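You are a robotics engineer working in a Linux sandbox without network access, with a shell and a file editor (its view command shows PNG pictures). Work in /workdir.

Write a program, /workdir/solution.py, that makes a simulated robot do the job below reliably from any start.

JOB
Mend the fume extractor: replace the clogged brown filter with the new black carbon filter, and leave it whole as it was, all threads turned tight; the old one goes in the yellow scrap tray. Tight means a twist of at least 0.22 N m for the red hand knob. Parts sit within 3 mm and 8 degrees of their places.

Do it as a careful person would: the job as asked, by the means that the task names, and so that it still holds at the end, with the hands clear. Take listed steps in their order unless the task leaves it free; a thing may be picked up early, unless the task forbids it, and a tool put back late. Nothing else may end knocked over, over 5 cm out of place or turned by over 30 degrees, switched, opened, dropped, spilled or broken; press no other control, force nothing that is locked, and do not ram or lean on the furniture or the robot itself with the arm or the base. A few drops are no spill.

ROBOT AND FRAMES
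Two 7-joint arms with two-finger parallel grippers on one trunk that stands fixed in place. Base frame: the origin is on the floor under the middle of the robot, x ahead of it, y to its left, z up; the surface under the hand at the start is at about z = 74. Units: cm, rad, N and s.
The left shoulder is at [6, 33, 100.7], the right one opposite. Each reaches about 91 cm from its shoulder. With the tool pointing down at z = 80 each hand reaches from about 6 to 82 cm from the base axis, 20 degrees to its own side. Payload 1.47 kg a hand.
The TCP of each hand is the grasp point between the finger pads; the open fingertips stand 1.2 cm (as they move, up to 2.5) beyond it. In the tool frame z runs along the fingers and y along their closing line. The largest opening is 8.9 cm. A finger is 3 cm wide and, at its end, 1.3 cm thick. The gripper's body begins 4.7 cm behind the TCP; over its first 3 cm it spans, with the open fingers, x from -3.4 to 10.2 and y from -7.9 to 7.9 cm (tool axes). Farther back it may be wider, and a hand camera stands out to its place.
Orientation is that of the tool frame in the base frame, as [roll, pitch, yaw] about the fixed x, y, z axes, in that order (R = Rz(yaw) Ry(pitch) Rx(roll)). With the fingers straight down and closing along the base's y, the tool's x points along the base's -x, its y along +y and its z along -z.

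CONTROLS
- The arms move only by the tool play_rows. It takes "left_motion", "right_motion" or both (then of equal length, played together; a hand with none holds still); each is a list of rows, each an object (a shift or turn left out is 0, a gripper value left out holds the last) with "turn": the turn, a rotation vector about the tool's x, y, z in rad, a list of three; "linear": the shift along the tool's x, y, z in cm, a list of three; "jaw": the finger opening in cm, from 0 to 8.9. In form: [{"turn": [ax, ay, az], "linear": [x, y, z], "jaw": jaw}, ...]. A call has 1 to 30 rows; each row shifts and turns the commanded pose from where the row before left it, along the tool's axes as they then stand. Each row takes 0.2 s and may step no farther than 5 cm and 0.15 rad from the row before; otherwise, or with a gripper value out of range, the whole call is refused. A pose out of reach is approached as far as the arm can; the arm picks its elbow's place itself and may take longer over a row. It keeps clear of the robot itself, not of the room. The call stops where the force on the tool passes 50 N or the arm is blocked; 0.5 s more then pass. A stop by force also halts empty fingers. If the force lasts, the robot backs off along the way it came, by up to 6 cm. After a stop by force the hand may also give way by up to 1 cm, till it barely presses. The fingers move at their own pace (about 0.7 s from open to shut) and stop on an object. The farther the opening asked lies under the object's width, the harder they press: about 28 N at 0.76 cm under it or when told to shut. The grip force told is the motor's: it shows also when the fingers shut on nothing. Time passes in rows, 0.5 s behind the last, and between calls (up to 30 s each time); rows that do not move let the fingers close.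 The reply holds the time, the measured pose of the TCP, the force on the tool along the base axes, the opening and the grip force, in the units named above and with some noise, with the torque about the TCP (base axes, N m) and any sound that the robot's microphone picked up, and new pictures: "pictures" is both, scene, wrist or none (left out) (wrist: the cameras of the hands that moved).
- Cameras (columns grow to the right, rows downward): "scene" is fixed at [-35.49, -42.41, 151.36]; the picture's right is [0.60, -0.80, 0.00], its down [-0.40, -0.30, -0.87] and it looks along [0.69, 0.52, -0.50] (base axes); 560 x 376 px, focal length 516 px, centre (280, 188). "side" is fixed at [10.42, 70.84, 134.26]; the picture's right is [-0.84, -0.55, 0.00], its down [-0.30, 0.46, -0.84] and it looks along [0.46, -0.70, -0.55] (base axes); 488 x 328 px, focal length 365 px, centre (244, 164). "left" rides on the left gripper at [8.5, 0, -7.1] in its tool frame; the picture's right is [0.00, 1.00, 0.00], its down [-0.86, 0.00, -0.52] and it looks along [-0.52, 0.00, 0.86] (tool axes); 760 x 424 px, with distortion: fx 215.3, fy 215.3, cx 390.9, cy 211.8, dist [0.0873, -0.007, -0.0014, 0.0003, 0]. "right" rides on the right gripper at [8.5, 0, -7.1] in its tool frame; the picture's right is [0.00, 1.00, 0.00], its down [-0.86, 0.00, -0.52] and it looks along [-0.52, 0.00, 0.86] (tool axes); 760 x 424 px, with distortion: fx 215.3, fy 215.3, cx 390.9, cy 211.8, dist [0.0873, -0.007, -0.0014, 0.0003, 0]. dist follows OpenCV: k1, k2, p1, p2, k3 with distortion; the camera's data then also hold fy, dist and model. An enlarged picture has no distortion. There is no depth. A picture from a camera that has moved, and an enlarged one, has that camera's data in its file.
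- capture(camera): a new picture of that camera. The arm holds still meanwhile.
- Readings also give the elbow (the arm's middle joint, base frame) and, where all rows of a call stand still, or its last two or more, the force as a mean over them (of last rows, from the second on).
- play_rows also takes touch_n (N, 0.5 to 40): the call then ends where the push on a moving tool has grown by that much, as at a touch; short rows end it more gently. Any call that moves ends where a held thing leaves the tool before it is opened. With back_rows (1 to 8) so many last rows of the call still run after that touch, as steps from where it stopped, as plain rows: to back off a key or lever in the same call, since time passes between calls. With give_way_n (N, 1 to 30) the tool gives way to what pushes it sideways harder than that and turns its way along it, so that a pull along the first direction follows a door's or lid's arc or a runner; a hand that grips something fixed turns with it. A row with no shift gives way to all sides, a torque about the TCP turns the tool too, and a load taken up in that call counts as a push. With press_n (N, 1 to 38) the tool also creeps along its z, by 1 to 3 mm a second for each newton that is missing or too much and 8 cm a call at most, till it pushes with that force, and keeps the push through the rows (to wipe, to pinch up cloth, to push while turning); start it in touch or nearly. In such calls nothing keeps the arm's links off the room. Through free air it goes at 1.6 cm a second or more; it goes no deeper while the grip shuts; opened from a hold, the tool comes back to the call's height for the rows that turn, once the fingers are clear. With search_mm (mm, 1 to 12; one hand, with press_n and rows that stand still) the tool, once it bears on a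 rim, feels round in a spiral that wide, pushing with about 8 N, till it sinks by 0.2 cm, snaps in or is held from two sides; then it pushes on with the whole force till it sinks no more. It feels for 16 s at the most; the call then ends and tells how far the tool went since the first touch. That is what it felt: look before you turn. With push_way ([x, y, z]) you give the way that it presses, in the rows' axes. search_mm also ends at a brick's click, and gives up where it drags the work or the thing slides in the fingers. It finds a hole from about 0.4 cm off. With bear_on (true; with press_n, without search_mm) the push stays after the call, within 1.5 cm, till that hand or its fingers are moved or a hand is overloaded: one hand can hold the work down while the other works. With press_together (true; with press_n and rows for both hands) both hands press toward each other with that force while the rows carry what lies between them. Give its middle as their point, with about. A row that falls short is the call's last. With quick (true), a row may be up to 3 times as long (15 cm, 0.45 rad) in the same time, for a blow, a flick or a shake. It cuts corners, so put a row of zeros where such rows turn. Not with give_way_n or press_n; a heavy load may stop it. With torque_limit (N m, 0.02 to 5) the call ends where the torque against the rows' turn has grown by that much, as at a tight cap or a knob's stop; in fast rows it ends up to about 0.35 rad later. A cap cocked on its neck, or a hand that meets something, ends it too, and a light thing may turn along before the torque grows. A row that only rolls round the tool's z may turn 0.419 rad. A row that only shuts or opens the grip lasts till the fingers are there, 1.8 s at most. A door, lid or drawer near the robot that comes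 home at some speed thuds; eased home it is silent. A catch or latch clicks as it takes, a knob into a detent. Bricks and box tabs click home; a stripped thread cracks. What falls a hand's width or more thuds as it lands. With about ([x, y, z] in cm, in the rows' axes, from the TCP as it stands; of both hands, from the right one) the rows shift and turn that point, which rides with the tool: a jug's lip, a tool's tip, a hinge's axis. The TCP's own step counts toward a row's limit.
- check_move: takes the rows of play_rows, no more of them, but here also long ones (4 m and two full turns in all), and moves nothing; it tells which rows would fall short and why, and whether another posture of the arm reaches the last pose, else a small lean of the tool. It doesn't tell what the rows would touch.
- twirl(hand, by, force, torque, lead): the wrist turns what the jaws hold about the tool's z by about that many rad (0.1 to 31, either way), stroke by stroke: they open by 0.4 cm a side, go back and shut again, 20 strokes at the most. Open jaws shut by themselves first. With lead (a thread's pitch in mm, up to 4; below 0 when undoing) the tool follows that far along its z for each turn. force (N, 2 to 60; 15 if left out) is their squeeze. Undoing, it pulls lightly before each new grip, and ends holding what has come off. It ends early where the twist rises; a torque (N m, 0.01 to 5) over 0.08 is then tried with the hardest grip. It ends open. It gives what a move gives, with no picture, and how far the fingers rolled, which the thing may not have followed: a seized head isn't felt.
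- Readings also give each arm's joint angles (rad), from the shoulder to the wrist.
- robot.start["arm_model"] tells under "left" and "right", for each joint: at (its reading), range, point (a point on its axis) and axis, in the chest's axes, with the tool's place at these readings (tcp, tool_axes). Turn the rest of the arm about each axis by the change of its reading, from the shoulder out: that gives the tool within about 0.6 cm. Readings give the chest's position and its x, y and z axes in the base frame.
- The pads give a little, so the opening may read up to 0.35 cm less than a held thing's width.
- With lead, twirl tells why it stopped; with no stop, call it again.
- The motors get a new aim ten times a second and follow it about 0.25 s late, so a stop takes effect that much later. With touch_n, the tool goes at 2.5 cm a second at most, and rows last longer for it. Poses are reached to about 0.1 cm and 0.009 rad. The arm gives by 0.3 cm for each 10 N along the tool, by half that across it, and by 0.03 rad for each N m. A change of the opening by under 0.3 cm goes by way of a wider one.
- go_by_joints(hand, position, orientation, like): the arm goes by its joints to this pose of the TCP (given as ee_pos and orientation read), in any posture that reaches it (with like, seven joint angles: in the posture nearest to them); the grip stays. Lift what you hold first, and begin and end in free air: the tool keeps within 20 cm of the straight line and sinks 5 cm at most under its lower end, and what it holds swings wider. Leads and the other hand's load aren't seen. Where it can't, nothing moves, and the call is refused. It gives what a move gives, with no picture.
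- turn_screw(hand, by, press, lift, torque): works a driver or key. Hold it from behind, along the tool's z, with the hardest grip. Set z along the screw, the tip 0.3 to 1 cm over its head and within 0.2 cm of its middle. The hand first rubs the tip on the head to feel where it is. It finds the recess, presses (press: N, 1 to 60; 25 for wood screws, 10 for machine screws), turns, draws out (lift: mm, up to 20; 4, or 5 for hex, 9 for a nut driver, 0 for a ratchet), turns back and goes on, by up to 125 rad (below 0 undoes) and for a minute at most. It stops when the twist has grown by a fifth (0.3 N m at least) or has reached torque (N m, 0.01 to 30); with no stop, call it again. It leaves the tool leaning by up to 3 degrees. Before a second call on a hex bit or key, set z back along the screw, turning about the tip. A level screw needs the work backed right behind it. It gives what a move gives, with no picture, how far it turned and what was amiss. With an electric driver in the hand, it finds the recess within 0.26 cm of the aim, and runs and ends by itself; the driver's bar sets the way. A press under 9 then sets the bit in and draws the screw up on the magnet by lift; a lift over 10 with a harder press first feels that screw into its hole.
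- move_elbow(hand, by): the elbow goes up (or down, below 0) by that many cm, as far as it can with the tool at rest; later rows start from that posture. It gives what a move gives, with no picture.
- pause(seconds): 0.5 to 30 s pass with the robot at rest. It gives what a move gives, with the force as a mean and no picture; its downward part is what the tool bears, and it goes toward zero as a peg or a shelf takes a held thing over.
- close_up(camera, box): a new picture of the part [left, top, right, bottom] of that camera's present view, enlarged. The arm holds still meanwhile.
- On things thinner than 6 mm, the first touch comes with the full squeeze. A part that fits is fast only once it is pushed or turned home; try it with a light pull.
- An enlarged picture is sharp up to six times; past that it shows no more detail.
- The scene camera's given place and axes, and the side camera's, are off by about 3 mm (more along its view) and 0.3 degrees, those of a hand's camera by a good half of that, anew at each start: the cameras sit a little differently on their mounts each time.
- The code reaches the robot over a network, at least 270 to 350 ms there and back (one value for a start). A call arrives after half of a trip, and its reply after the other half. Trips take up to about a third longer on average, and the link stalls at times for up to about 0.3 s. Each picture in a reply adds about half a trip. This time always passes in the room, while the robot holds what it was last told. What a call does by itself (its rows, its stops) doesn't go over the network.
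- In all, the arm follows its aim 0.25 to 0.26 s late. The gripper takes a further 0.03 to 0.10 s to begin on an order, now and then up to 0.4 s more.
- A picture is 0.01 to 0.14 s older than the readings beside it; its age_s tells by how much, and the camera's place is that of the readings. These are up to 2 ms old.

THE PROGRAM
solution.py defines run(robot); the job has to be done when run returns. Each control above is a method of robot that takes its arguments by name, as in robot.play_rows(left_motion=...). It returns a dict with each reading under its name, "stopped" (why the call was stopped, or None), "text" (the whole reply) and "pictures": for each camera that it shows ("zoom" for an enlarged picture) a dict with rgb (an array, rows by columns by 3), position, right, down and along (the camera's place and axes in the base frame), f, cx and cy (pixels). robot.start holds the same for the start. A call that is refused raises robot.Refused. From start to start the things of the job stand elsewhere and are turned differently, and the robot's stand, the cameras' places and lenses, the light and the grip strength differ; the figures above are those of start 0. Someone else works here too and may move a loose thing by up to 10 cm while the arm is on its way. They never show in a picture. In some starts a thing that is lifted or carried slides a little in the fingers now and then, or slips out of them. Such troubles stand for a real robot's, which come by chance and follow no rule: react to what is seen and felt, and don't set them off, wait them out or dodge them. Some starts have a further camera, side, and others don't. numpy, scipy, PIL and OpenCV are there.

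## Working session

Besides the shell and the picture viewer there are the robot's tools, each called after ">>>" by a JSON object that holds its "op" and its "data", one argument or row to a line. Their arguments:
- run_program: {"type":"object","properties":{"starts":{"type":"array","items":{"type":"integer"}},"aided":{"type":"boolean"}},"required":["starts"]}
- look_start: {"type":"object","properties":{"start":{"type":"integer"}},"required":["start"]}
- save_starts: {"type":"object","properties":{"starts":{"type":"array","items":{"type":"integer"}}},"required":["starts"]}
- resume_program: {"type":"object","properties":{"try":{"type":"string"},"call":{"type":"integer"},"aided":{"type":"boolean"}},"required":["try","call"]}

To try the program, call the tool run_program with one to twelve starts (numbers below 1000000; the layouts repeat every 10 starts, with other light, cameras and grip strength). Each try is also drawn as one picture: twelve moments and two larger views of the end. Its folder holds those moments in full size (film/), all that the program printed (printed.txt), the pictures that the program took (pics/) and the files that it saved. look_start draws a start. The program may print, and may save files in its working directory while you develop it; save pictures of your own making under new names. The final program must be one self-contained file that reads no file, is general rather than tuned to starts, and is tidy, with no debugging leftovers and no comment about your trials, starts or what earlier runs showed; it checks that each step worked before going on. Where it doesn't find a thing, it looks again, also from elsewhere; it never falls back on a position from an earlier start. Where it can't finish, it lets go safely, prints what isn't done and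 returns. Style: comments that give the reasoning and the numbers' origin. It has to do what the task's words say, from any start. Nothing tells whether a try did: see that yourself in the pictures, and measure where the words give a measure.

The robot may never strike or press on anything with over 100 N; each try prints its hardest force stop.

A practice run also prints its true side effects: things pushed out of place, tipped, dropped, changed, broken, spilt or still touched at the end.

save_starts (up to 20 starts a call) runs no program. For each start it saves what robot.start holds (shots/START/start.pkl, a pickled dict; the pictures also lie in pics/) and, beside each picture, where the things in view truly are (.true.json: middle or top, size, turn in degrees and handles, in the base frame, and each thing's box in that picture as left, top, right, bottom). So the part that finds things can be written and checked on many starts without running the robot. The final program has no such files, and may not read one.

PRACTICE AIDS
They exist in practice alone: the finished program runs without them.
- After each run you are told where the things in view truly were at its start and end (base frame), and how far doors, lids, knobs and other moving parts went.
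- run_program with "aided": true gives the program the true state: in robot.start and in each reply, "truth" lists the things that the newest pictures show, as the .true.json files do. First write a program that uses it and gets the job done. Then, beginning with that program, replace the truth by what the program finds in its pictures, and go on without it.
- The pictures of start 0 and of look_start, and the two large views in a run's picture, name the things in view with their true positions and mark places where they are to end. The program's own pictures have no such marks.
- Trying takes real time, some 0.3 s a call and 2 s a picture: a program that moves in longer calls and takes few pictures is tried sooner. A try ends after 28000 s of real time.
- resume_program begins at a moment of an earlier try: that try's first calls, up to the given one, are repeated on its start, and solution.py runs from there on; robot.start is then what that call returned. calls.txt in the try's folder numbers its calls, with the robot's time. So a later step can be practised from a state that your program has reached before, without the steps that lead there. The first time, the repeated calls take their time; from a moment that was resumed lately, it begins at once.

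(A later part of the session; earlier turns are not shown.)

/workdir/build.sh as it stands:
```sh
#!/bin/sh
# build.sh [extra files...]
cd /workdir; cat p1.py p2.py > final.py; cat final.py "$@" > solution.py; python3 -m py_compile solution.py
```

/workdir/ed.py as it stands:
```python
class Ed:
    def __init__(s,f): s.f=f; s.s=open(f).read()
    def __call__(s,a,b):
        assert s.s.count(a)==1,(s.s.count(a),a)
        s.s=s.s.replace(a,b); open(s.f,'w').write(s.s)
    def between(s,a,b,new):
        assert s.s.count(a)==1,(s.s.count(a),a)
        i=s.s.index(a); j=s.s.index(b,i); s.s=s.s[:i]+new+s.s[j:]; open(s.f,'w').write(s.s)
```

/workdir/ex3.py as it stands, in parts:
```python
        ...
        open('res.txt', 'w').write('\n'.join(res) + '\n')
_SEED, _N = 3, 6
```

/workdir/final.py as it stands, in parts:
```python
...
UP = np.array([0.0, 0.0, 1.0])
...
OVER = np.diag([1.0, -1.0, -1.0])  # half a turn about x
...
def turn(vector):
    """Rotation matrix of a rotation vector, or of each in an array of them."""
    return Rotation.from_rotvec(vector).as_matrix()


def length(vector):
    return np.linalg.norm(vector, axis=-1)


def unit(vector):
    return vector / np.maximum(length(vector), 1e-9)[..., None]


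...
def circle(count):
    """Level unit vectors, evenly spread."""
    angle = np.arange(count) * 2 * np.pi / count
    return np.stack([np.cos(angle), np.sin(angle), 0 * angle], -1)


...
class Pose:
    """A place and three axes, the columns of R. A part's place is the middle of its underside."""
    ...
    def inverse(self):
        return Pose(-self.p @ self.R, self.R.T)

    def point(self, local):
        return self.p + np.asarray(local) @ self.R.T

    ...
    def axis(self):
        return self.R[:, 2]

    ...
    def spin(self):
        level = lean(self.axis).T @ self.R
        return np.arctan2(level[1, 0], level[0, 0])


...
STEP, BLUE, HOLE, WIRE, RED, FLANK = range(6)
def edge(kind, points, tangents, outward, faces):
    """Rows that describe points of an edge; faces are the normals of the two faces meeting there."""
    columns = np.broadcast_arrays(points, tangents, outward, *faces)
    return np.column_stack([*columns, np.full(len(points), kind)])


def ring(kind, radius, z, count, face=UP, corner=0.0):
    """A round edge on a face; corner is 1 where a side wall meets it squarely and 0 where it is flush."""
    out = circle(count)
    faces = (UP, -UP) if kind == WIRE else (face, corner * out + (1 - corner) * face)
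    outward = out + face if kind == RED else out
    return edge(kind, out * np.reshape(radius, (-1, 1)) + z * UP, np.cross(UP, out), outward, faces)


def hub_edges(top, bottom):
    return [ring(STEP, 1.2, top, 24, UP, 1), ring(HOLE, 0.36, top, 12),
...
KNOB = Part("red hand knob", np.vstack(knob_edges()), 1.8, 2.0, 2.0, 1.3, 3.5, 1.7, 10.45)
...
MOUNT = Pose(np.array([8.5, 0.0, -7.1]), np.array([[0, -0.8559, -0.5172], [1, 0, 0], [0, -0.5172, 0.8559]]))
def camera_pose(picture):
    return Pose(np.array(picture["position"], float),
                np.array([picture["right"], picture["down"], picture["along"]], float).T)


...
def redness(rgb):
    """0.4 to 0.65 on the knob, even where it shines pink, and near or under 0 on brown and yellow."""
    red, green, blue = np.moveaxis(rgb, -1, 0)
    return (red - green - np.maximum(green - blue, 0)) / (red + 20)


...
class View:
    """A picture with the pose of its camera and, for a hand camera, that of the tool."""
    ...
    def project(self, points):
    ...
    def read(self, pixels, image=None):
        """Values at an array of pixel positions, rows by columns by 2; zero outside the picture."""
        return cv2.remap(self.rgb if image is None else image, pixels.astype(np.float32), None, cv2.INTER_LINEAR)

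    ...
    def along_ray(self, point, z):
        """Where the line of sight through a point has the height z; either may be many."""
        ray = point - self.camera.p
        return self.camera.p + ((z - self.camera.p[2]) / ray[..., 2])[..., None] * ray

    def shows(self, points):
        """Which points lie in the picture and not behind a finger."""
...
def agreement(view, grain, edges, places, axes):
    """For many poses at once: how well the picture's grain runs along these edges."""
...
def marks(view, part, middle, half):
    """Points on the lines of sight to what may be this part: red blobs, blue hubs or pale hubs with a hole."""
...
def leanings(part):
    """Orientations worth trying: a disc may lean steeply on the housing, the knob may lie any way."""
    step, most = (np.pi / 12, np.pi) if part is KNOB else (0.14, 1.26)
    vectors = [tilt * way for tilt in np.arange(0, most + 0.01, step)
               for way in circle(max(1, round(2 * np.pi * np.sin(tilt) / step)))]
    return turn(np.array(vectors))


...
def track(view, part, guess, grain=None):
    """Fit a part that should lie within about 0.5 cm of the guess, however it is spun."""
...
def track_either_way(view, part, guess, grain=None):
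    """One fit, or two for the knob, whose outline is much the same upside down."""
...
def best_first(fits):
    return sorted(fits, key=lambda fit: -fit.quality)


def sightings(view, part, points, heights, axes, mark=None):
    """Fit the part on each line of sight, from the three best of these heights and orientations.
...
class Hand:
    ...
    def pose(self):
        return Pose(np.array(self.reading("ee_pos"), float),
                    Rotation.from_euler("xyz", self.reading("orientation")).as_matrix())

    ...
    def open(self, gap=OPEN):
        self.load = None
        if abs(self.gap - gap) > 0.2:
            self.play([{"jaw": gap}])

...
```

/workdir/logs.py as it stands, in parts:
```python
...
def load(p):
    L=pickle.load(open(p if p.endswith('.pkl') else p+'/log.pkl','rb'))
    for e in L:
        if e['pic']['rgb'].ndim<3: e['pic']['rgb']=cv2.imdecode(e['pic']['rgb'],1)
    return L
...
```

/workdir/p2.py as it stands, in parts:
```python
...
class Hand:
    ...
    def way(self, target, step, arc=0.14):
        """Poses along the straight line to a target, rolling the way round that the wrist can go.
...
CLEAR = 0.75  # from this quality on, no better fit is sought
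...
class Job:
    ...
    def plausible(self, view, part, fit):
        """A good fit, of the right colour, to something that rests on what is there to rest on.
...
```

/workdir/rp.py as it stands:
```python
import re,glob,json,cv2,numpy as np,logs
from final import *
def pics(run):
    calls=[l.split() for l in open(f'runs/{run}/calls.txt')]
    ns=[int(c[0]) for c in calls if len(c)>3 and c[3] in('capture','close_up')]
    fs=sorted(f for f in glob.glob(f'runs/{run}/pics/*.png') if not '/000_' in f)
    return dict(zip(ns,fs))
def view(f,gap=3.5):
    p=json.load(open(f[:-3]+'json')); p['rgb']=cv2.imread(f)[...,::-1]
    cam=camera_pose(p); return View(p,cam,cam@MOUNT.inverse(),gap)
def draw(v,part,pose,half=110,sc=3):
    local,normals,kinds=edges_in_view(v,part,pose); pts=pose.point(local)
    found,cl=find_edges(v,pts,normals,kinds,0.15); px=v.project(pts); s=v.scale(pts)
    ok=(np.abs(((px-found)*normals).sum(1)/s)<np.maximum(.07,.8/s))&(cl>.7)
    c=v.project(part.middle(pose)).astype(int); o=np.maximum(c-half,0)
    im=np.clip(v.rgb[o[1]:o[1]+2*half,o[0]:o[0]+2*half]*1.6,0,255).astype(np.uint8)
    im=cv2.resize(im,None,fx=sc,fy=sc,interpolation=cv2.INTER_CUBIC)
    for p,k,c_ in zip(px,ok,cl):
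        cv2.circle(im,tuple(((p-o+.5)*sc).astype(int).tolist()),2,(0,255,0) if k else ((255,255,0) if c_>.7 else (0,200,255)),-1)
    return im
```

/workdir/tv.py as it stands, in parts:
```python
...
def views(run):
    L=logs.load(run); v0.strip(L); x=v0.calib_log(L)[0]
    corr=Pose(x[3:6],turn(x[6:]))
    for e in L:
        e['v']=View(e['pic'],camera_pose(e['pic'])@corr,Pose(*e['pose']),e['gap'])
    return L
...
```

View /workdir/m.png

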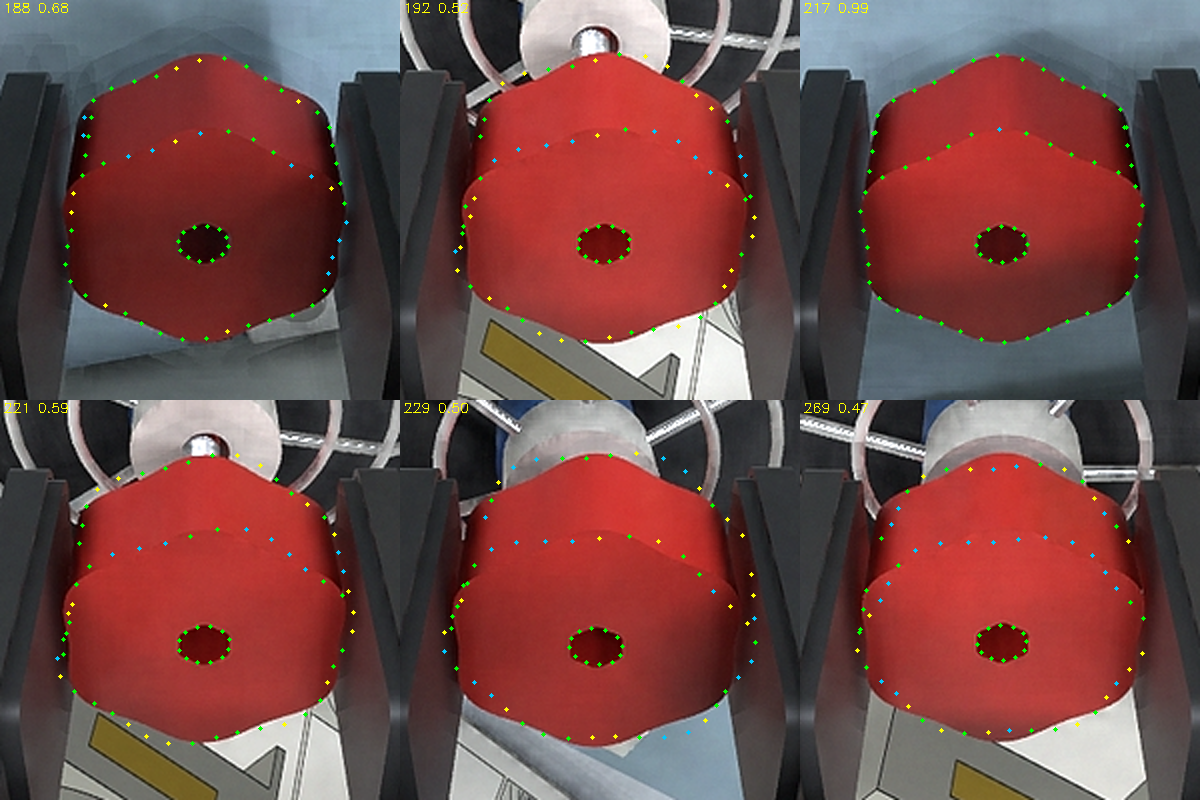

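```bash
cd /workdir && cp final.py final_old.py && python3 - <<'E'
from ed import Ed
e=Ed('p1.py')
e('''    outward = out + face if kind == RED else out
    return edge(kind, out * np.reshape(radius, (-1, 1)) + z * UP, np.cross(UP, out), outward, faces)
''','''    outward = out + face if kind == RED else out
    points = out * np.reshape(radius, (-1, 1)) + z * UP
    # The tangents follow the lobes where there are any: their slope is what tells the knob's spin.
    return edge(kind, points, unit(np.roll(points, -1, 0) - np.roll(points, 1, 0)), outward, faces)
''')
E
./build.sh; cat > t13.py <<'E'
import sys,importlib,glob,json,cv2,numpy as np,pickle,time
M=importlib.import_module(sys.argv[1])
import rp
rng=np.random.default_rng(0); out=[]
for run in sorted(glob.glob('runs/024_start*')):
    P=rp.pics(run[5:]); qs=[]
    for n,f in P.items():
        if 'zoom' not in f: continue
        p=json.load(open(f[:-3]+'json')); p['rgb']=cv2.imread(f)[...,::-1]
        cam=M.camera_pose(p); v=M.View(p,cam,cam@M.MOUNT.inverse(),3.5)
        ring=v.tool.point(M.circle(12)*1.2+[0,0,0.9])
        if (M.redness(v.read(v.project(ring)[None]))>.3).mean()<.9 or v.tool.axis[2]>-.99: continue
        g=M.Pose(v.tool.point([0,0,2.9])); g=M.track(v,M.KNOB,g).pose
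        r=[M.track(v,M.KNOB,M.Pose(g.p+rng.normal(0,.08,3),M.turn(M.UP*rng.uniform(0,6)))) for k in range(3)]
        qs.append([x.quality for x in r]); out.append([min(qs[-1]),np.ptp([x.pose.p for x in r],axis=0)[:2].max(),max(x.pose.tilt for x in r)])
    print(run[-3:],len(qs),np.round(np.min(qs,1),2).tolist())
o=np.array(out); print('q pct',np.percentile(o[:,0],[0,5,25,50]).round(2),'spread',np.percentile(o[:,1],[50,90,100]).round(3),'tilt',np.degrees(np.percentile(o[:,2],[50,90,100])).round(1))
E
python3 t13.py final_old > a.txt & python3 t13.py final > b.txt; wait; cat a.txt b.txt | cut -c1-170
```

```text
100 21 [0.55, 0.41, 1.0, 0.67, 0.51, 1.0, 0.99, 0.52, 0.42, 1.0, 0.99, 0.62, 0.61, 0.59, 0.47, 1.0, 1.0, 0.64, 0.64, 0.77, 0.72]
101 8 [0.91, 0.28, 0.15, 0.81, 0.24, 0.77, 0.93, 0.96]
102 10 [0.94, 0.21, 0.91, 0.84, 0.6, 0.43, 0.41, 0.83, 1.0, 0.99]
103 15 [0.9, 0.84, 1.0, 0.93, 0.46, 1.0, 0.99, 0.46, 1.0, 0.99, 0.47, 0.57, 0.43, 0.97, 0.99]
104 8 [0.91, 0.86, 1.0, 0.93, 0.81, 0.8, 0.91, 0.9]
105 8 [0.9, 0.22, 0.94, 0.29, 0.47, 0.2, 0.94, 0.94]
106 4 [0.94, 0.45, 0.99, 1.0]
107 10 [0.94, 0.43, 0.94, 0.73, 0.86, 0.52, 0.86, 0.84, 0.9, 0.91]
108 14 [0.61, 0.58, 1.0, 0.5, 0.6, 0.94, 0.87, 0.77, 0.76, 0.77, 0.77, 0.78, 0.89, 0.88]
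109 8 [0.96, 0.19, 1.0, 0.28, 0.44, 0.54, 0.46, 0.86]
110 11 [0.94, 0.84, 1.0, 0.77, 0.54, 0.64, 0.67, 0.7, 0.61, 0.99, 0.99]
111 14 [0.93, 0.28, 0.99, 0.68, 0.44, 0.84, 0.8, 0.55, 0.61, 0.59, 0.61, 0.61, 0.46, 0.99]
q pct [0.15 0.28 0.55 0.8 ] spread [1.000e-03 2.610e-01 4.383e+00] tilt [ 0.7  4.9 24. ]
100 21 [0.92, 0.87, 0.99, 0.81, 0.87, 1.0, 0.99, 0.86, 0.78, 1.0, 0.99, 0.87, 0.87, 0.87, 0.81, 1.0, 1.0, 0.83, 0.84, 1.0, 1.0]
101 8 [0.94, 0.84, 0.91, 0.8, 0.8, 0.75, 0.94, 0.96]
102 10 [0.9, 0.77, 0.94, 0.86, 0.92, 0.86, 0.88, 0.88, 0.97, 1.0]
103 15 [0.91, 0.86, 1.0, 0.91, 0.89, 1.0, 0.97, 0.87, 1.0, 0.99, 0.84, 0.8, 0.88, 0.97, 0.99]
104 8 [0.93, 0.84, 1.0, 0.91, 0.81, 0.81, 0.9, 0.9]
105 8 [0.89, 0.78, 1.0, 0.85, 0.86, 0.83, 0.95, 0.99]
106 4 [0.93, 0.84, 1.0, 0.99]
107 10 [0.93, 0.84, 1.0, 0.81, 0.86, 0.84, 0.86, 0.84, 0.9, 0.93]
108 14 [0.91, 0.79, 1.0, 0.88, 0.82, 0.94, 0.85, 0.76, 0.75, 0.76, 0.76, 0.78, 0.89, 0.88]
109 8 [0.9, 0.83, 1.0, 0.88, 0.83, 0.82, 0.86, 0.85]
110 11 [0.91, 0.86, 1.0, 0.77, 0.87, 0.91, 0.93, 0.9, 0.84, 0.97, 0.99]
111 14 [0.91, 0.84, 0.99, 0.74, 0.84, 1.0, 0.89, 0.83, 0.86, 0.83, 0.83, 0.84, 0.93, 0.99]
q pct [0.74 0.77 0.84 0.88] spread [0.    0.    0.001] tilt [0.3 2.  7.3]
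```

```bash
cd /workdir && cat > t14.py <<'E'
import sys,importlib,glob,cv2,numpy as np,pickle,collections
M=importlib.import_module(sys.argv[1])
K=M.KNOB; R=collections.defaultdict(list)
for f in sorted(glob.glob('runs/02[23]_start*/views.pkl')):
    try: L=pickle.load(open(f,'rb'))
    except Exception as ex: continue
    for e in L:
        t=e['T'].get('red hand knob')
        if not t or e['by'] not in('see','check_grip','pick'): continue
        rgb=cv2.imdecode(e['jpg'],1)
        v=M.View(dict(rgb=rgb,f=e['f'][0],fy=e['f'][1],cx=e['c'][0]+.5,cy=e['c'][1]+.5,dist=e['dist']),M.Pose(*e['cam']),M.Pose(*e['tool']),e['gap'])
        c=np.array(t['centre'],float); px=v.project(c)
        if np.abs(px-np.array(rgb.shape[1::-1])/2).max()>90 or not v.shows(c[None])[0] or M.redness(v.read(v.project(c+M.circle(8)*.8)[None])).mean()<.3: continue
        pts=M.marks(v,K,c,4)
        if not len(pts): continue
        fits=M.sightings(v,K,pts[:1],c[2]+np.arange(-2,2.1,1.),M.leanings(K))
        b=fits[0]; err=b.pose.point(M.UP)-c; dt=abs(np.degrees(b.pose.tilt)-t['tilt'])
        key=(e['by'],'far' if M.length(c-v.camera.p)>21 else 'near','up' if t['tilt']<20 else 'side' if t['tilt']<160 else 'down')
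        R[key].append([b.quality,M.length(err[:2]),abs(err[2]),dt])
for k in sorted(R):
    a=np.array(R[k]); print(k,len(a),'q min/med',np.percentile(a[:,0],[0,50]).round(2),'xy',np.percentile(a[:,1],[50,90]).round(2),'z',np.percentile(a[:,2],[50,90]).round(2),'tilt wrong',int((a[:,3]>12).sum()))
E
ls runs/02[23]_start*/views.pkl | wc -l; (OMP_NUM_THREADS=1 timeout 550 python3 t14.py final_old > a.txt 2>&1 &  OMP_NUM_THREADS=1 timeout 550 python3 t14.py final > b.txt 2>&1; wait); cat a.txt; echo; cat b.txt
```

```text
14
('check_grip', 'near', 'down') 2 q min/med [0.36 0.56] xy [1.3 2.2] z [0.92 1.64] tilt wrong 1
('check_grip', 'near', 'side') 2 q min/med [0.59 0.73] xy [0.24 0.35] z [0.1  0.16] tilt wrong 1
('check_grip', 'near', 'up') 59 q min/med [0.33 0.84] xy [0.07 0.45] z [0.07 0.23] tilt wrong 19
('pick', 'near', 'down') 2 q min/med [0.38 0.41] xy [1.54 2.14] z [0.93 1.55] tilt wrong 2
('pick', 'near', 'side') 2 q min/med [0.91 0.93] xy [0.06 0.08] z [0.06 0.08] tilt wrong 0
('pick', 'near', 'up') 33 q min/med [0.39 0.96] xy [0.07 0.15] z [0.07 0.35] tilt wrong 7
('see', 'far', 'down') 12 q min/med [0.45 0.78] xy [0.27 0.58] z [0.24 0.62] tilt wrong 3
('see', 'far', 'side') 2 q min/med [0.58 0.59] xy [0.21 0.27] z [0.53 0.62] tilt wrong 2
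('see', 'far', 'up') 22 q min/med [0.63 0.96] xy [0.08 0.46] z [0.11 0.59] tilt wrong 5
('see', 'near', 'down') 7 q min/med [0.49 0.93] xy [0.09 0.32] z [0.16 0.38] tilt wrong 3
('see', 'near', 'side') 4 q min/med [0.56 0.8 ] xy [0.13 0.55] z [0.08 0.3 ] tilt wrong 2
('see', 'near', 'up') 115 q min/med [0.43 0.96] xy [0.06 0.19] z [0.1 0.3] tilt wrong 35

('check_grip', 'near', 'down') 2 q min/med [0.42 0.6 ] xy [1.59 2.81] z [0.62 1.06] tilt wrong 1
('check_grip', 'near', 'side') 2 q min/med [0.6  0.64] xy [0.31 0.34] z [0.03 0.05] tilt wrong 2
('check_grip', 'near', 'up') 59 q min/med [0.46 0.86] xy [0.06 0.44] z [0.07 0.21] tilt wrong 19
('pick', 'near', 'down') 2 q min/med [0.41 0.42] xy [2.02 2.58] z [1.51 2.06] tilt wrong 2
('pick', 'near', 'side') 2 q min/med [0.88 0.92] xy [0.07 0.09] z [0.06 0.06] tilt wrong 0
('pick', 'near', 'up') 33 q min/med [0.36 0.96] xy [0.05 0.42] z [0.06 0.22] tilt wrong 5
('see', 'far', 'down') 12 q min/med [0.38 0.87] xy [0.2  2.38] z [0.25 2.61] tilt wrong 4
('see', 'far', 'side') 2 q min/med [0.57 0.78] xy [0.09 0.13] z [0.16 0.25] tilt wrong 1
('see', 'far', 'up') 22 q min/med [0.68 0.94] xy [0.47 0.57] z [0.46 0.62] tilt wrong 14
('see', 'near', 'down') 7 q min/med [0.47 0.94] xy [0.11 0.2 ] z [0.16 0.23] tilt wrong 2
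('see', 'near', 'side') 4 q min/med [0.54 0.8 ] xy [0.2  0.52] z [0.04 0.15] tilt wrong 2
('see', 'near', 'up') 115 q min/med [0.53 0.97] xy [0.05 0.16] z [0.07 0.27] tilt wrong 25
```

```bash
cd /workdir && cat > mk15.py <<'E'
# cache of knob frames with truth
import glob,cv2,numpy as np,pickle
import final as M
out=[]
for f in sorted(glob.glob('runs/0[12]*_start*/views.pkl')):
    if f[5:8] not in('013','015','022','023'): continue
    try: L=pickle.load(open(f,'rb'))
    except Exception as ex: continue
    for e in L:
        t=e['T'].get('red hand knob')
        if not t or e['by'] not in('see','check_grip','pick'): continue
        rgb=cv2.imdecode(e['jpg'],1)
        v=M.View(dict(rgb=rgb,f=e['f'][0],fy=e['f'][1],cx=e['c'][0]+.5,cy=e['c'][1]+.5,dist=e['dist']),M.Pose(*e['cam']),M.Pose(*e['tool']),e['gap'])
        c=np.array(t['centre'],float); px=v.project(c)
        if np.abs(px-np.array(rgb.shape[1::-1])/2).max()>90 or not v.shows(c[None])[0] or M.redness(v.read(v.project(c+M.circle(8)*.8)[None])).mean()<.3: continue
        if c[2]>84 and e['by']=='see' and np.random.rand()<.7: continue
        e['t']=t; e['run']=f[5:16]; del e['T']; out.append(e)
pickle.dump(out,open('/tmp/knobs.pkl','wb')); print(len(out))
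E
python3 mk15.py; cat > t15.py <<'E'
import sys,importlib,cv2,numpy as np,pickle,collections
M=importlib.import_module(sys.argv[1]); K=M.KNOB
def V(e): return M.View(dict(rgb=cv2.imdecode(e['jpg'],1),f=e['f'][0],fy=e['f'][1],cx=e['c'][0]+.5,cy=e['c'][1]+.5,dist=e['dist']),M.Pose(*e['cam']),M.Pose(*e['tool']),e['gap'])
L=pickle.load(open('/tmp/knobs.pkl','rb')); R=collections.defaultdict(list); rng=np.random.default_rng(0)
for i,e in enumerate(L):
    t=e['t']; c=np.array(t['centre'],float)
    if e['by']!='see' or 10<t['tilt']<170: continue
    v=V(e); Rr=np.eye(3) if t['tilt']<90 else M.OVER
    g=M.Pose(c-Rr[:,2]+rng.normal(0,.1,3),Rr)
    a,b=M.track_either_way(v,K,g)
    key=('far' if M.length(c-v.camera.p)>21 else 'near','up' if t['tilt']<20 else 'down','stud' if c[2]>84 else 'table')
    ta,tb=[abs(np.degrees(x.pose.tilt)-t['tilt']) for x in(a,b)]
    R[key].append([a.quality,a.quality-b.quality,ta,M.length((a.pose.point(M.UP)-c)[:2]),b.quality>a.quality and tb>12])
for k in sorted(R):
    a=np.array(R[k]); print(k,len(a),'q',np.percentile(a[:,0],[0,10,50]).round(2),'margin',np.percentile(a[:,1],[0,10,50]).round(2),'tilt',np.percentile(a[:,2],[50,90,100]).round(1),'xy',np.percentile(a[:,3],[50,90,100]).round(2),'flipwins',int(a[:,4].sum()))
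E
(OMP_NUM_THREADS=1 timeout 500 python3 t15.py final_old > a.txt 2>&1 &  OMP_NUM_THREADS=1 timeout 500 python3 t15.py final > b.txt 2>&1; wait); cat a.txt; echo; cat b.txt
```

```text
343
('far', 'down', 'table') 29 q [0.53 0.72 0.94] margin [-0.28  0.1   0.13] tilt [1.1 1.5 4.9] xy [0.07 0.22 0.46] flipwins 1
('far', 'up', 'table') 33 q [0.77 0.86 0.97] margin [0.14 0.23 0.35] tilt [0.8 1.8 2.5] xy [0.06 0.12 0.13] flipwins 0
('near', 'down', 'table') 11 q [0.78 0.8  0.93] margin [-0.03  0.02  0.12] tilt [1.1 5.1 5.3] xy [0.08 0.15 0.15] flipwins 1
('near', 'up', 'stud') 32 q [0.87 0.93 0.96] margin [0.25 0.27 0.33] tilt [0.5 0.7 1.2] xy [0.04 0.07 0.15] flipwins 0
('near', 'up', 'table') 62 q [0.79 0.97 1.  ] margin [0.13 0.32 0.34] tilt [0.3 0.7 2.4] xy [0.05 0.08 0.13] flipwins 0

('far', 'down', 'table') 29 q [0.7  0.72 0.95] margin [0.02 0.07 0.11] tilt [1.1 1.3 6.3] xy [0.04 0.2  0.47] flipwins 0
('far', 'up', 'table') 33 q [0.94 0.96 0.99] margin [0.29 0.3  0.34] tilt [0.4 0.6 0.8] xy [0.06 0.09 0.12] flipwins 0
('near', 'down', 'table') 11 q [0.76 0.81 0.92] margin [-0.04 -0.04  0.09] tilt [0.7 1.3 1.3] xy [0.1  0.13 0.15] flipwins 4
('near', 'up', 'stud') 32 q [0.9  0.93 0.96] margin [0.26 0.28 0.33] tilt [0.2 0.4 0.6] xy [0.03 0.06 0.11] flipwins 0
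('near', 'up', 'table') 62 q [0.93 0.97 1.  ] margin [0.22 0.32 0.34] tilt [ 0.3  0.4 10.7] xy [0.05 0.08 0.13] flipwins 0
```

```bash
cd /workdir && python3 - <<'E'
from ed import Ed
e=Ed('p1.py')
e.between('def track_either_way','def best_first','''def track_either_way(view, part, guess, grain=None):
    """As track, but the knob, whose outline is much the same upside down, is also tried that way."""
    fit = track(view, part, guess, grain)
    if part is not KNOB:
        return fit
    flipped = track(view, part, fit.pose @ Pose(2 * UP * part.mark, OVER), grain)
    # The boss is red on red and may not show, so the fit that has it in view gets a head start of
    # up to 0.12: half of the 0.22 that the boss's edge counts for.
    toward = unit(view.camera.p - fit.pose.p)
    return max(fit, flipped, key=lambda either: either.quality - 0.06 * either.pose.axis @ toward)


''')
e('fits += track_either_way(view, part, Pose(places[i], tried[i]), grain)','fits.append(track_either_way(view, part, Pose(places[i], tried[i]), grain))')
e=Ed('p2.py')
e('''        fits = [fit for fit in track_either_way(view, part, guess) if self.plausible(view, part, fit)]
''','''        fits = [fit for fit in [track_either_way(view, part, guess)] if self.plausible(view, part, fit)]
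''')
E
./build.sh; cat > t16.py <<'E'
import sys,importlib,cv2,numpy as np,pickle,collections,time
import final as M, final_old as O
K=M.KNOB
def V(e): return M.View(dict(rgb=cv2.imdecode(e['jpg'],1),f=e['f'][0],fy=e['f'][1],cx=e['c'][0]+.5,cy=e['c'][1]+.5,dist=e['dist']),M.Pose(*e['cam']),M.Pose(*e['tool']),e['gap'])
L=pickle.load(open('/tmp/knobs.pkl','rb')); R=collections.defaultdict(list)
H=74+np.arange(-.5,12,1.)+K.mark; LE=M.leanings(K)
def search(v,pt,edges,axes,n):
    grain=v.grain(pt); tried=np.tile(axes,(len(H),1,1)); places=np.repeat(v.along_ray(pt,H),len(axes),0)-K.mark*tried[:,:,2]
    return [M.track_either_way(v,K,M.Pose(places[i],tried[i]),grain) for i in np.argsort(-M.agreement(v,grain,edges,places,tried))[:n]]
up=0
for i,e in enumerate(L):
    t=e['t']; c=np.array(t['centre'],float)
    if e['by']!='see' or c[2]>84: continue
    if t['tilt']<10:
        up+=1
        if up%2: continue
    if i%2!=int(sys.argv[1]) : pass
    v=V(e); pts=M.marks(v,K,c,4)
    if not len(pts): continue
    key='up' if t['tilt']<20 else 'side' if t['tilt']<160 else 'down'
    lev=search(v,pts[0],K.edges[::2],np.eye(3)[None],3)
    if sys.argv[1]=='0':
        var={'lobed':search(v,pts[0],K.edges[::2],LE,3),'round':search(v,pts[0],O.KNOB.edges[::2],LE,3)}
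    else:
        var={'spin2':search(v,pts[0],K.edges[::2],np.vstack([LE,LE@M.turn(M.UP*np.pi/6)]),3)}
    for k in list(var): var[k+'+level']=var[k]+lev
    for k,f in var.items():
        b=M.best_first(f)[0]; R[k,key].append(abs(np.degrees(b.pose.tilt)-t['tilt'])>12)
for k in sorted(R): print(k,sum(R[k]),'/',len(R[k]))
E
(OMP_NUM_THREADS=1 timeout 570 python3 t16.py 0 > a.txt 2>&1 &  OMP_NUM_THREADS=1 timeout 570 python3 t16.py 1 > b.txt 2>&1; wait); cat a.txt; cat b.txt
```

```text
('lobed', 'down') 5 / 40
('lobed', 'side') 3 / 8
('lobed', 'up') 18 / 47
('lobed+level', 'down') 3 / 40
('lobed+level', 'side') 3 / 8
('lobed+level', 'up') 1 / 47
('round', 'down') 6 / 40
('round', 'side') 5 / 8
('round', 'up') 20 / 47
('round+level', 'down') 3 / 40
('round+level', 'side') 5 / 8
('round+level', 'up') 1 / 47
('spin2', 'down') 4 / 40
('spin2', 'side') 3 / 8
('spin2', 'up') 11 / 47
('spin2+level', 'down') 3 / 40
('spin2+level', 'side') 3 / 8
('spin2+level', 'up') 1 / 47
```

```bash
cd /workdir && python3 - <<'E'
from ed import Ed
e=Ed('p2.py')
e('''        fits = [fit for fit in [track_either_way(view, part, guess)] if self.plausible(view, part, fit)]
        if not any(fit.quality > CLEAR for fit in fits):
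''','''        fit = track_either_way(view, part, guess)
        fits = [fit] if self.plausible(view, part, fit) else []
        if not fits or fit.quality < CLEAR:
''')
e('''        if part is not KNOB:  # an overturned disc shows the lower face of its hub
''','''        if part is KNOB:  # its slant is easily misjudged at first, so the likeliest one is tried in any case
            fits += sightings(view, part, points, heights + part.mark, LEVEL)
        else:  # an overturned disc shows the lower face of its hub
''')
e('np.arange(-4, 4.1, 0.5), np.eye(3)[None],','np.arange(-4, 4.1, 0.5), LEVEL,')
e('np.arange(-1.5, 1.6, 0.5), np.eye(3)[None])','np.arange(-1.5, 1.6, 0.5), LEVEL)')
e=Ed('p1.py')
e('''SIXTH = np.pi / 3''','''LEVEL = np.eye(3)[None]  # as a list of one orientation to try
SIXTH = np.pi / 3''')
E
grep -n "np.eye(3)\[None\]" p1.py p2.py; ./build.sh dev.py; awk 'length > 120 {print FILENAME": "FNR}' p1.py p2.py
```

```text
p1.py:30:LEVEL = np.eye(3)[None]  # as a list of one orientation to try
```

>>> {"op": "run_program", "data": {
  "starts": [100,103,108,111],
  "aided": true
}}

```text
start 100: the program ran to its end; ended at 645 s after 206 calls; force stops 0; side effects: none; picture: runs/025_start100/film.png
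truly, at the start (base frame, cm): black carbon filter middle [47.7, -1.9, 75.3], turned 130.0 degrees; wire guard middle [60.5, 11.0, 83.0], turned -90.0 degrees; red hand knob middle [60.5, 11.0, 85.5], turned -90.0 degrees; clogged brown filter middle [60.5, 11.0, 81.9], turned -90.0 degrees; fume scrap top [46.5, 27.5, 74.4], turned -90.0 degrees; yellow scrap tray middle [46.5, 27.5, 75.5], turned -90.0 degrees; brown probe block middle [39.7, -20.5, 75.2], turned -84.0 degrees; brown probe block middle [39.7, -25.3, 75.2], turned -90.0 degrees; brown probe block middle [39.7, -30.1, 75.2], turned -83.0 degrees; white end stop middle [58.0, -23.0, 75.6], turned -90.0 degrees; clear press plate middle [48.5, -30.0, 75.6], turned -90.0 degrees; brown probe block middle [39.7, -34.9, 75.2], turned -96.0 degrees
truly, at the end (base frame, cm): black carbon filter middle [60.6, 11.0, 81.9], turned 133.0 degrees; wire guard middle [60.6, 10.9, 83.0], turned -90.0 degrees; red hand knob middle [60.5, 11.0, 85.4], turned 51.0 degrees; clogged brown filter middle [46.6, 27.7, 75.7], turned -92.0 degrees; fume scrap top [46.5, 27.5, 74.4], turned -90.0 degrees; yellow scrap tray middle [46.5, 27.5, 75.5], turned -90.0 degrees; brown probe block middle [39.7, -44.5, 75.2], turned -92.0 degrees; brown probe block middle [39.7, -39.7, 75.2], turned -89.0 degrees; brown probe block middle [39.7, -34.9, 75.2], turned -96.0 degrees; leaflet middle [82.0, 10.9, 87.3], turned -102.0 degrees; brown probe block middle [39.7, -30.1, 75.2], turned -83.0 degrees; sample strip middle [48.5, -51.5, 75.5], turned -90.0 degrees; brown probe block middle [39.7, -25.3, 75.2], turned -90.0 degrees; brown probe block middle [39.7, -20.5, 75.2], turned -84.0 degrees; clear press plate middle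 [48.5, -30.0, 75.6], turned -90.0 degrees
Done: the black filter is in, the knob is tight and the brown filter lies in the tray.

start 103: the program ran to its end; ended at 678 s after 230 calls; force stops 0; side effects: none; picture: runs/025_start103/film.png
truly, at the start (base frame, cm): black carbon filter middle [46.8, -7.8, 75.3], turned -49.0 degrees; wire guard middle [55.5, 6.0, 83.0], turned -90.0 degrees; red hand knob middle [55.5, 6.0, 85.5], turned -90.0 degrees; clogged brown filter middle [55.5, 6.0, 81.9], turned -90.0 degrees; fume scrap top [41.5, 22.5, 74.4], turned -90.0 degrees; yellow scrap tray middle [41.5, 22.5, 75.5], turned -90.0 degrees; brown probe block middle [34.7, -25.5, 75.2], turned -84.0 degrees; brown probe block middle [34.7, -30.3, 75.2], turned -90.0 degrees; white end stop middle [53.0, -28.0, 75.6], turned -90.0 degrees; brown probe block middle [34.7, -35.1, 75.2], turned -83.0 degrees; clear press plate middle [43.5, -35.0, 75.6], turned -90.0 degrees; brown probe block middle [34.7, -39.9, 75.2], turned -96.0 degrees; white end stop middle [61.2, -29.0, 75.6], turned 90.0 degrees
truly, at the end (base frame, cm): black carbon filter middle [55.5, 6.0, 81.9], turned -77.0 degrees; wire guard middle [55.5, 6.0, 83.0], turned -90.0 degrees; red hand knob middle [55.5, 6.0, 85.4], turned 77.0 degrees; clogged brown filter middle [41.7, 22.7, 75.7], turned -92.0 degrees; fume scrap top [41.5, 22.5, 74.4], turned -90.0 degrees; yellow scrap tray middle [41.5, 22.5, 75.5], turned -90.0 degrees; brown probe block middle [34.7, -44.7, 75.2], turned -89.0 degrees; brown probe block middle [34.7, -49.5, 75.2], turned -92.0 degrees; brown probe block middle [34.7, -39.9, 75.2], turned -96.0 degrees; brown probe block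 middle [34.7, -35.1, 75.2], turned -83.0 degrees; leaflet middle [76.1, 8.0, 87.3], turned -84.0 degrees; brown probe block middle [34.7, -30.3, 75.2], turned -90.0 degrees; clear press plate middle [43.5, -35.0, 75.6], turned -90.0 degrees; sample strip middle [43.5, -56.5, 75.5], turned -90.0 degrees; brown probe block middle [34.7, -25.5, 75.2], turned -84.0 degrees
Done: the black filter is in, the knob is tight and the brown filter lies in the tray.

start 108: the program ran to its end; ended at 708 s after 232 calls; force stops 0; side effects: none; picture: runs/025_start108/film.png
truly, at the start (base frame, cm): black carbon filter middle [43.0, -20.6, 75.3], turned 82.0 degrees; wire guard middle [60.5, -9.0, 83.0], turned -90.0 degrees; red hand knob middle [60.5, -9.0, 85.5], turned -90.0 degrees; clogged brown filter middle [60.5, -9.0, 81.9], turned -90.0 degrees; fume scrap top [46.5, 7.5, 74.4], turned -90.0 degrees; brown probe block middle [39.7, -40.5, 75.2], turned -84.0 degrees; yellow scrap tray middle [46.5, 7.5, 75.5], turned -90.0 degrees; brown probe block middle [39.7, -45.3, 75.2], turned -90.0 degrees; brown probe block middle [39.7, -50.1, 75.2], turned -83.0 degrees; clear press plate middle [48.5, -50.0, 75.6], turned -90.0 degrees; white end stop middle [58.0, -43.0, 75.6], turned -90.0 degrees
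truly, at the end (base frame, cm): black carbon filter middle [60.6, -9.0, 81.9], turned 83.0 degrees; wire guard middle [60.6, -9.0, 83.0], turned -90.0 degrees; red hand knob middle [60.5, -9.0, 85.4], turned -131.0 degrees; clogged brown filter middle [46.4, 7.6, 75.7], turned -87.0 degrees; fume scrap top [46.5, 7.5, 74.4], turned -90.0 degrees; yellow scrap tray middle [46.5, 7.5, 75.5], turned -90.0 degrees; leaflet middle [79.8, -17.8, 87.3], turned -89.0 degrees; brown probe block middle [39.7, -40.5, 75.2], turned -84.0 degrees
Done: the black filter is in, the knob is tight and the brown filter lies in the tray.

start 111: the program ran to its end; ended at 649 s after 209 calls; force stops 0; side effects: none; picture: runs/025_start111/film.png
truly, at the start (base frame, cm): black carbon filter middle [42.2, -21.1, 75.3], turned 21.0 degrees; wire guard middle [55.5, -4.0, 83.0], turned -90.0 degrees; red hand knob middle [55.5, -4.0, 85.5], turned -90.0 degrees; clogged brown filter middle [55.5, -4.0, 81.9], turned -90.0 degrees; fume scrap top [41.5, 12.5, 74.4], turned -90.0 degrees; yellow scrap tray middle [41.5, 12.5, 75.5], turned -90.0 degrees; brown probe block middle [34.7, -35.5, 75.2], turned -84.0 degrees; white end stop middle [53.0, -38.0, 75.6], turned -90.0 degrees; brown probe block middle [34.7, -40.3, 75.2], turned -90.0 degrees; clear press plate middle [43.5, -45.0, 75.6], turned -90.0 degrees; brown probe block middle [34.7, -45.1, 75.2], turned -83.0 degrees; white end stop middle [61.2, -39.0, 75.6], turned 90.0 degrees; brown probe block middle [34.7, -49.9, 75.2], turned -96.0 degrees
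truly, at the end (base frame, cm): black carbon filter middle [55.5, -3.9, 81.9], turned 19.0 degrees; wire guard middle [55.4, -3.9, 83.0], turned -90.0 degrees; red hand knob middle [55.5, -4.0, 85.4], turned -116.0 degrees; clogged brown filter middle [41.4, 12.6, 75.7], turned -88.0 degrees; fume scrap top [41.5, 12.5, 74.4], turned -90.0 degrees; yellow scrap tray middle [41.5, 12.5, 75.5], turned -90.0 degrees; leaflet middle [79.0, -10.9, 87.3], turned -96.0 degrees; brown probe block middle [34.7, -35.5, 75.2], turned -84.0 degrees
Done: the black filter is in, the knob is tight and the brown filter lies in the tray.
```

```bash
cd /workdir && grep -H "Trying" runs/025_start*/trace.txt | cut -c10-130; grep -h "calibrate" runs/025_start*/trace.txt; for s in 100 103 108 111; do echo == $s; awk '/bring red hand knob/{n++} n==2' runs/025_start$s/trace.txt | grep "check_grip\|play_\|twirl" | cut -c1-135; done; grep -n -A22 "bring black" runs/025_start103/trace.txt | cut -c1-150 | grep -v survey
```

```text
start103/trace.txt:Trying again: the black filter is no longer where it was seen.
33   49.7 calibrate stud [60.55  10.986 73.988] 1 guard -29.8 mount [ 0.03 -0.07  0.01] left
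30   40.6 calibrate stud [55.524  5.998 74.094] 1 guard 30.0 mount [ 0.05 -0.   -0.17] left
33   46.9 calibrate stud [60.545 -8.985 73.981] -1 guard -29.9 mount [-0.21  0.13  0.02] right
29   40.8 calibrate stud [55.523 -4.028 73.929] -1 guard 30.1 mount [-0.08  0.    0.06] right
== 100
   178  449.5 play_ [60.51, -2.73, 76.9] F [-0.6, -0.3, -0.8] gap 3.47 j [0.3, 0.9, 0.4, 1.4, -0.3, 1.0, -1.1] 
180  450.9 check_grip held [-0.09 -0.03  2.92] [60.53 -2.7  77.02] tilt 0.0 spin 30  TRUE [60.5, -2.7, 77.0] 1 150.0
184  456.1 check_grip held [-0.07 -0.03  2.91] [60.45 11.02 87.48] tilt 0.0 spin -27  TRUE [60.4, 11.0, 87.5] 0 92.0
   188  462.7 play_ [60.5, 10.94, 87.93] F [0.3, 0.0, -0.1] gap 3.47 j [-0.1, 0.6, 0.6, 1.6, -0.3, 1.1, -2.2] stopped in row 8 (left ha
189  462.7 check_grip held [-0.07 -0.03  2.91] [60.53 10.98 86.02] tilt 0.0 spin -27  TRUE [60.5, 11.0, 86.1] 0 92.0
   190  464.6 play_ [60.61, 10.95, 87.95] F [0.7, -0.3, -0.1] gap 4.77 j [-0.1, 0.6, 0.6, 1.6, -0.3, 1.1, -2.2] 
   197  537.4 twirl [60.53, 10.96, 87.56] F [-0.8, 0.3, 0.4] gap 5.15 j [-0.2, 0.6, 0.7, 1.6, -0.4, 1.1, -2.9] 
   199  600.5 twirl [60.51, 10.99, 87.44] F [-1.4, 0.6, 0.0] gap 5.19 j [-0.2, 0.6, 0.7, 1.7, -0.4, 1.0, -2.9] 
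   202  638.9 twirl [60.56, 11.03, 87.22] F [-0.2, -0.7, -0.9] gap 5.19 j [-0.0, 0.5, 0.5, 1.7, -0.3, 1.0, -1.9] the twist at the wrist
== 103
   201  480.1 play_ [58.01, -7.47, 77.1] F [0.3, -0.1, -0.7] gap 3.59 j [0.5, 0.9, 0.2, 1.3, -0.2, 1.0, -1.3] 
203  481.5 check_grip held [-0.04 -0.    2.99] [57.84 -7.56 77.14] tilt 0.0 spin 29  TRUE [57.8, -7.6, 77.0] 0 149.0
207  486.7 check_grip held [-0.02 -0.    2.97] [55.66  6.1  87.54] tilt 0.0 spin -13  TRUE [55.7, 6.1, 87.4] 0 107.0
   209  490.6 play_ [55.49, 6.0, 88.17] F [0.7, 0.7, 0.6] gap 3.59 j [0.2, 0.4, 0.4, 1.8, -0.2, 1.0, -2.2] stopped in row 7 (left hand)
210  490.6 check_grip held [-0.02 -0.01  2.98] [55.53  6.   86.19] tilt 0.0 spin -14  TRUE [55.5, 6.0, 86.1] 0 106.0
   211  492.4 play_ [55.32, 5.93, 88.18] F [-0.4, -0.2, 0.3] gap 4.77 j [0.2, 0.4, 0.4, 1.8, -0.2, 1.0, -2.2] 
   218  565.8 twirl [55.51, 5.98, 87.71] F [-0.3, 0.5, 0.0] gap 5.39 j [-0.1, 0.5, 0.7, 1.8, -0.4, 1.0, -3.0] 
   220  629.1 twirl [55.48, 5.97, 87.53] F [-0.4, 0.1, -0.3] gap 5.39 j [-0.1, 0.5, 0.7, 1.8, -0.4, 1.0, -3.0] 
   226  671.8 twirl [55.52, 5.99, 87.42] F [-0.2, 0.1, 0.1] gap 5.39 j [0.1, 0.5, 0.5, 1.8, -0.3, 1.0, -1.9] the twist at the wrist ros
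== 108
   196  502.6 play_ [57.77, -22.49, 76.89] F [-0.8, -0.7, 0.9] gap 3.49 j [-0.1, 0.5, 0.3, 2.0, -0.2, 0.7, 1.7] 
198  504.1 check_grip held [-0.06 -0.02  2.95] [ 57.72 -22.39  76.95] tilt 0.0 spin 149  TRUE [57.7, -22.5, 77.0] 1 30.0
203  513.8 check_grip held [-0.03 -0.02  2.94] [60.56 -9.   87.52] tilt 0.0 spin 27  TRUE [60.5, -9.0, 87.6] 1 -92.0
   210  524.6 play_ [60.51, -9.06, 87.93] F [-0.2, 0.0, 0.0] gap 3.49 j [-0.4, 0.8, 1.0, 1.6, -0.7, 1.2, -2.0] stopped in row 8 (right 
211  524.6 check_grip held [-0.02 -0.02  2.94] [60.53 -9.02 85.99] tilt 0.0 spin 27  TRUE [60.5, -9.0, 86.1] 0 -92.0
   212  526.5 play_ [60.48, -9.03, 87.97] F [-0.4, 0.5, -0.6] gap 4.84 j [-0.4, 0.8, 1.0, 1.6, -0.7, 1.2, -2.0] 
   218  601.5 twirl [60.53, -9.0, 87.57] F [0.5, -0.4, 0.5] gap 5.21 j [0.6, 0.5, -0.2, 1.6, 0.1, 1.0, 2.7] 
   220  666.2 twirl [60.4, -8.96, 87.24] F [-0.8, -0.3, 0.6] gap 5.21 j [0.7, 0.5, -0.3, 1.6, 0.2, 1.0, 2.7] 
   228  699.1 twirl [60.48, -9.01, 87.25] F [-0.5, 0.2, 0.2] gap 5.21 j [0.3, 0.5, 0.1, 1.6, -0.1, 1.0, 0.4] the twist at the wrist ros
== 111
   173  447.7 play_ [56.04, 9.68, 76.76] F [0.2, -0.6, 2.6] gap 3.51 j [0.5, 0.9, 0.2, 1.3, -0.2, 1.0, -0.8] 
175  449.1 check_grip held [-0.15  0.    2.89] [56.01  9.45 76.79] tilt 0.0 spin -14  TRUE [56.0, 9.5, 77.0] 1 -135.0
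179  454.3 check_grip held [-0.14 -0.01  2.9 ] [55.46 -4.13 87.48] tilt 0.0 spin 58  TRUE [55.4, -4.1, 87.6] 0 -62.0
   183  461.0 play_ [55.43, -3.96, 87.79] F [-0.3, -0.2, 0.5] gap 3.51 j [0.1, 0.5, 0.5, 1.7, -0.3, 1.0, -2.1] stopped in row 8 (right 
184  461.0 check_grip held [-0.15 -0.01  2.9 ] [55.55 -4.04 85.89] tilt 0.0 spin 58  TRUE [55.5, -4.0, 86.1] 0 -62.0
   185  462.7 play_ [55.43, -3.87, 87.77] F [-0.1, -0.4, 0.8] gap 4.75 j [0.1, 0.5, 0.5, 1.7, -0.3, 1.0, -2.1] 
   195  542.2 twirl [55.47, -4.02, 87.46] F [0.1, 0.0, 0.3] gap 5.22 j [0.8, 0.5, -0.3, 1.7, 0.2, 1.0, 3.0] 
   199  609.8 twirl [55.56, -3.99, 87.24] F [-0.1, -0.4, 0.2] gap 5.22 j [1.0, 0.5, -0.6, 1.7, 0.4, 1.0, 3.1] 
   205  639.5 twirl [55.6, -4.03, 87.1] F [0.3, -0.5, -0.4] gap 5.14 j [0.6, 0.4, -0.1, 1.7, 0.1, 1.0, 0.6] the twist at the wrist rose
58:108  335.8 bring black filter
59-108  335.8 let_go
60-   112  345.5 go_by [42.56, 5.8, 104.19] F [-0.1, 0.3, 0.7] gap 4.78 j [0.4, -0.1, 0.2, 1.9, 0.0, 1.3, -2.2] 
61-113  345.5 scan black filter 1.00 [46.9  -7.9  74.96] tilt 1.0 spin 1  TRUE [46.8, -7.8, 75.3] 0 -49.0
63-115  348.9 see black filter [46.7  -7.8  75.62] tilt 0.2 spin 1  TRUE [46.8, -7.8, 75.3] 0 -49.0
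64-116  348.9 grasp [46.7 -7.8 78.1] tool tilt 0 toward -180 cam -165 clear 2.1
65-118  355.0 see black filter [46.72 -7.82 75.57] tilt 0.2 spin 1  TRUE [46.8, -7.8, 75.3] 0 -49.0
66-118  355.0 pick black filter
67-119  355.0 grasp [46.7 -7.8 78.1] tool tilt 0 toward -180 cam -165 clear 2.1
68-Trying again: the black filter is no longer where it was seen.
69-123  361.4 let_go
70-127  368.0 scan black filter 1.00 [ 39.13 -10.56  75.18] tilt 1.2 spin 0  TRUE [39.1, -10.5, 75.3] 0 -48.0
72-129  371.7 see black filter [ 39.06 -10.5   75.64] tilt 0.2 spin -0  TRUE [39.1, -10.5, 75.3] 0 -48.0
73-130  371.7 grasp [ 39.1 -10.5  78.1] tool tilt 0 toward -180 cam -135 clear 2.6
74-133  379.6 see black filter [ 39.1  -10.6   75.56] tilt 0.2 spin 0  TRUE [39.1, -10.5, 75.3] 0 -48.0
75-133  379.6 pick black filter
76-134  379.6 grasp [ 39.1 -10.6  78.1] tool tilt 0 toward -180 cam -135 clear 2.5
77-   139  388.0 play_ [39.09, -10.67, 78.08] F [-1.4, -0.2, 1.0] gap 2.41 j [0.7, 0.5, 0.3, 1.9, -0.2, 0.7, -1.3] 
78-141  389.4 check_grip held [-0.07 -0.    3.83] [ 39.15 -10.67  77.46] tilt 0.0 spin 1  TRUE [39.2, -10.6, 77.2] 0 -48.0
79-141  389.4 fit
80-145  396.6 check_grip held [-0.07 -0.    3.83] [55.51  6.24 88.01] tilt 0.0 spin -27  TRUE [55.6, 6.2, 87.8] 0 -76.0
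```

```bash
cd /workdir && cp p1.py p1_v7.py && cp p2.py p2_v7.py && sed -i 's/_SEED, _N = 3, 6/_SEED, _N = 5, 5/' ex3.py && ./build.sh dev.py ex3.py
```

```text
(no output)
```

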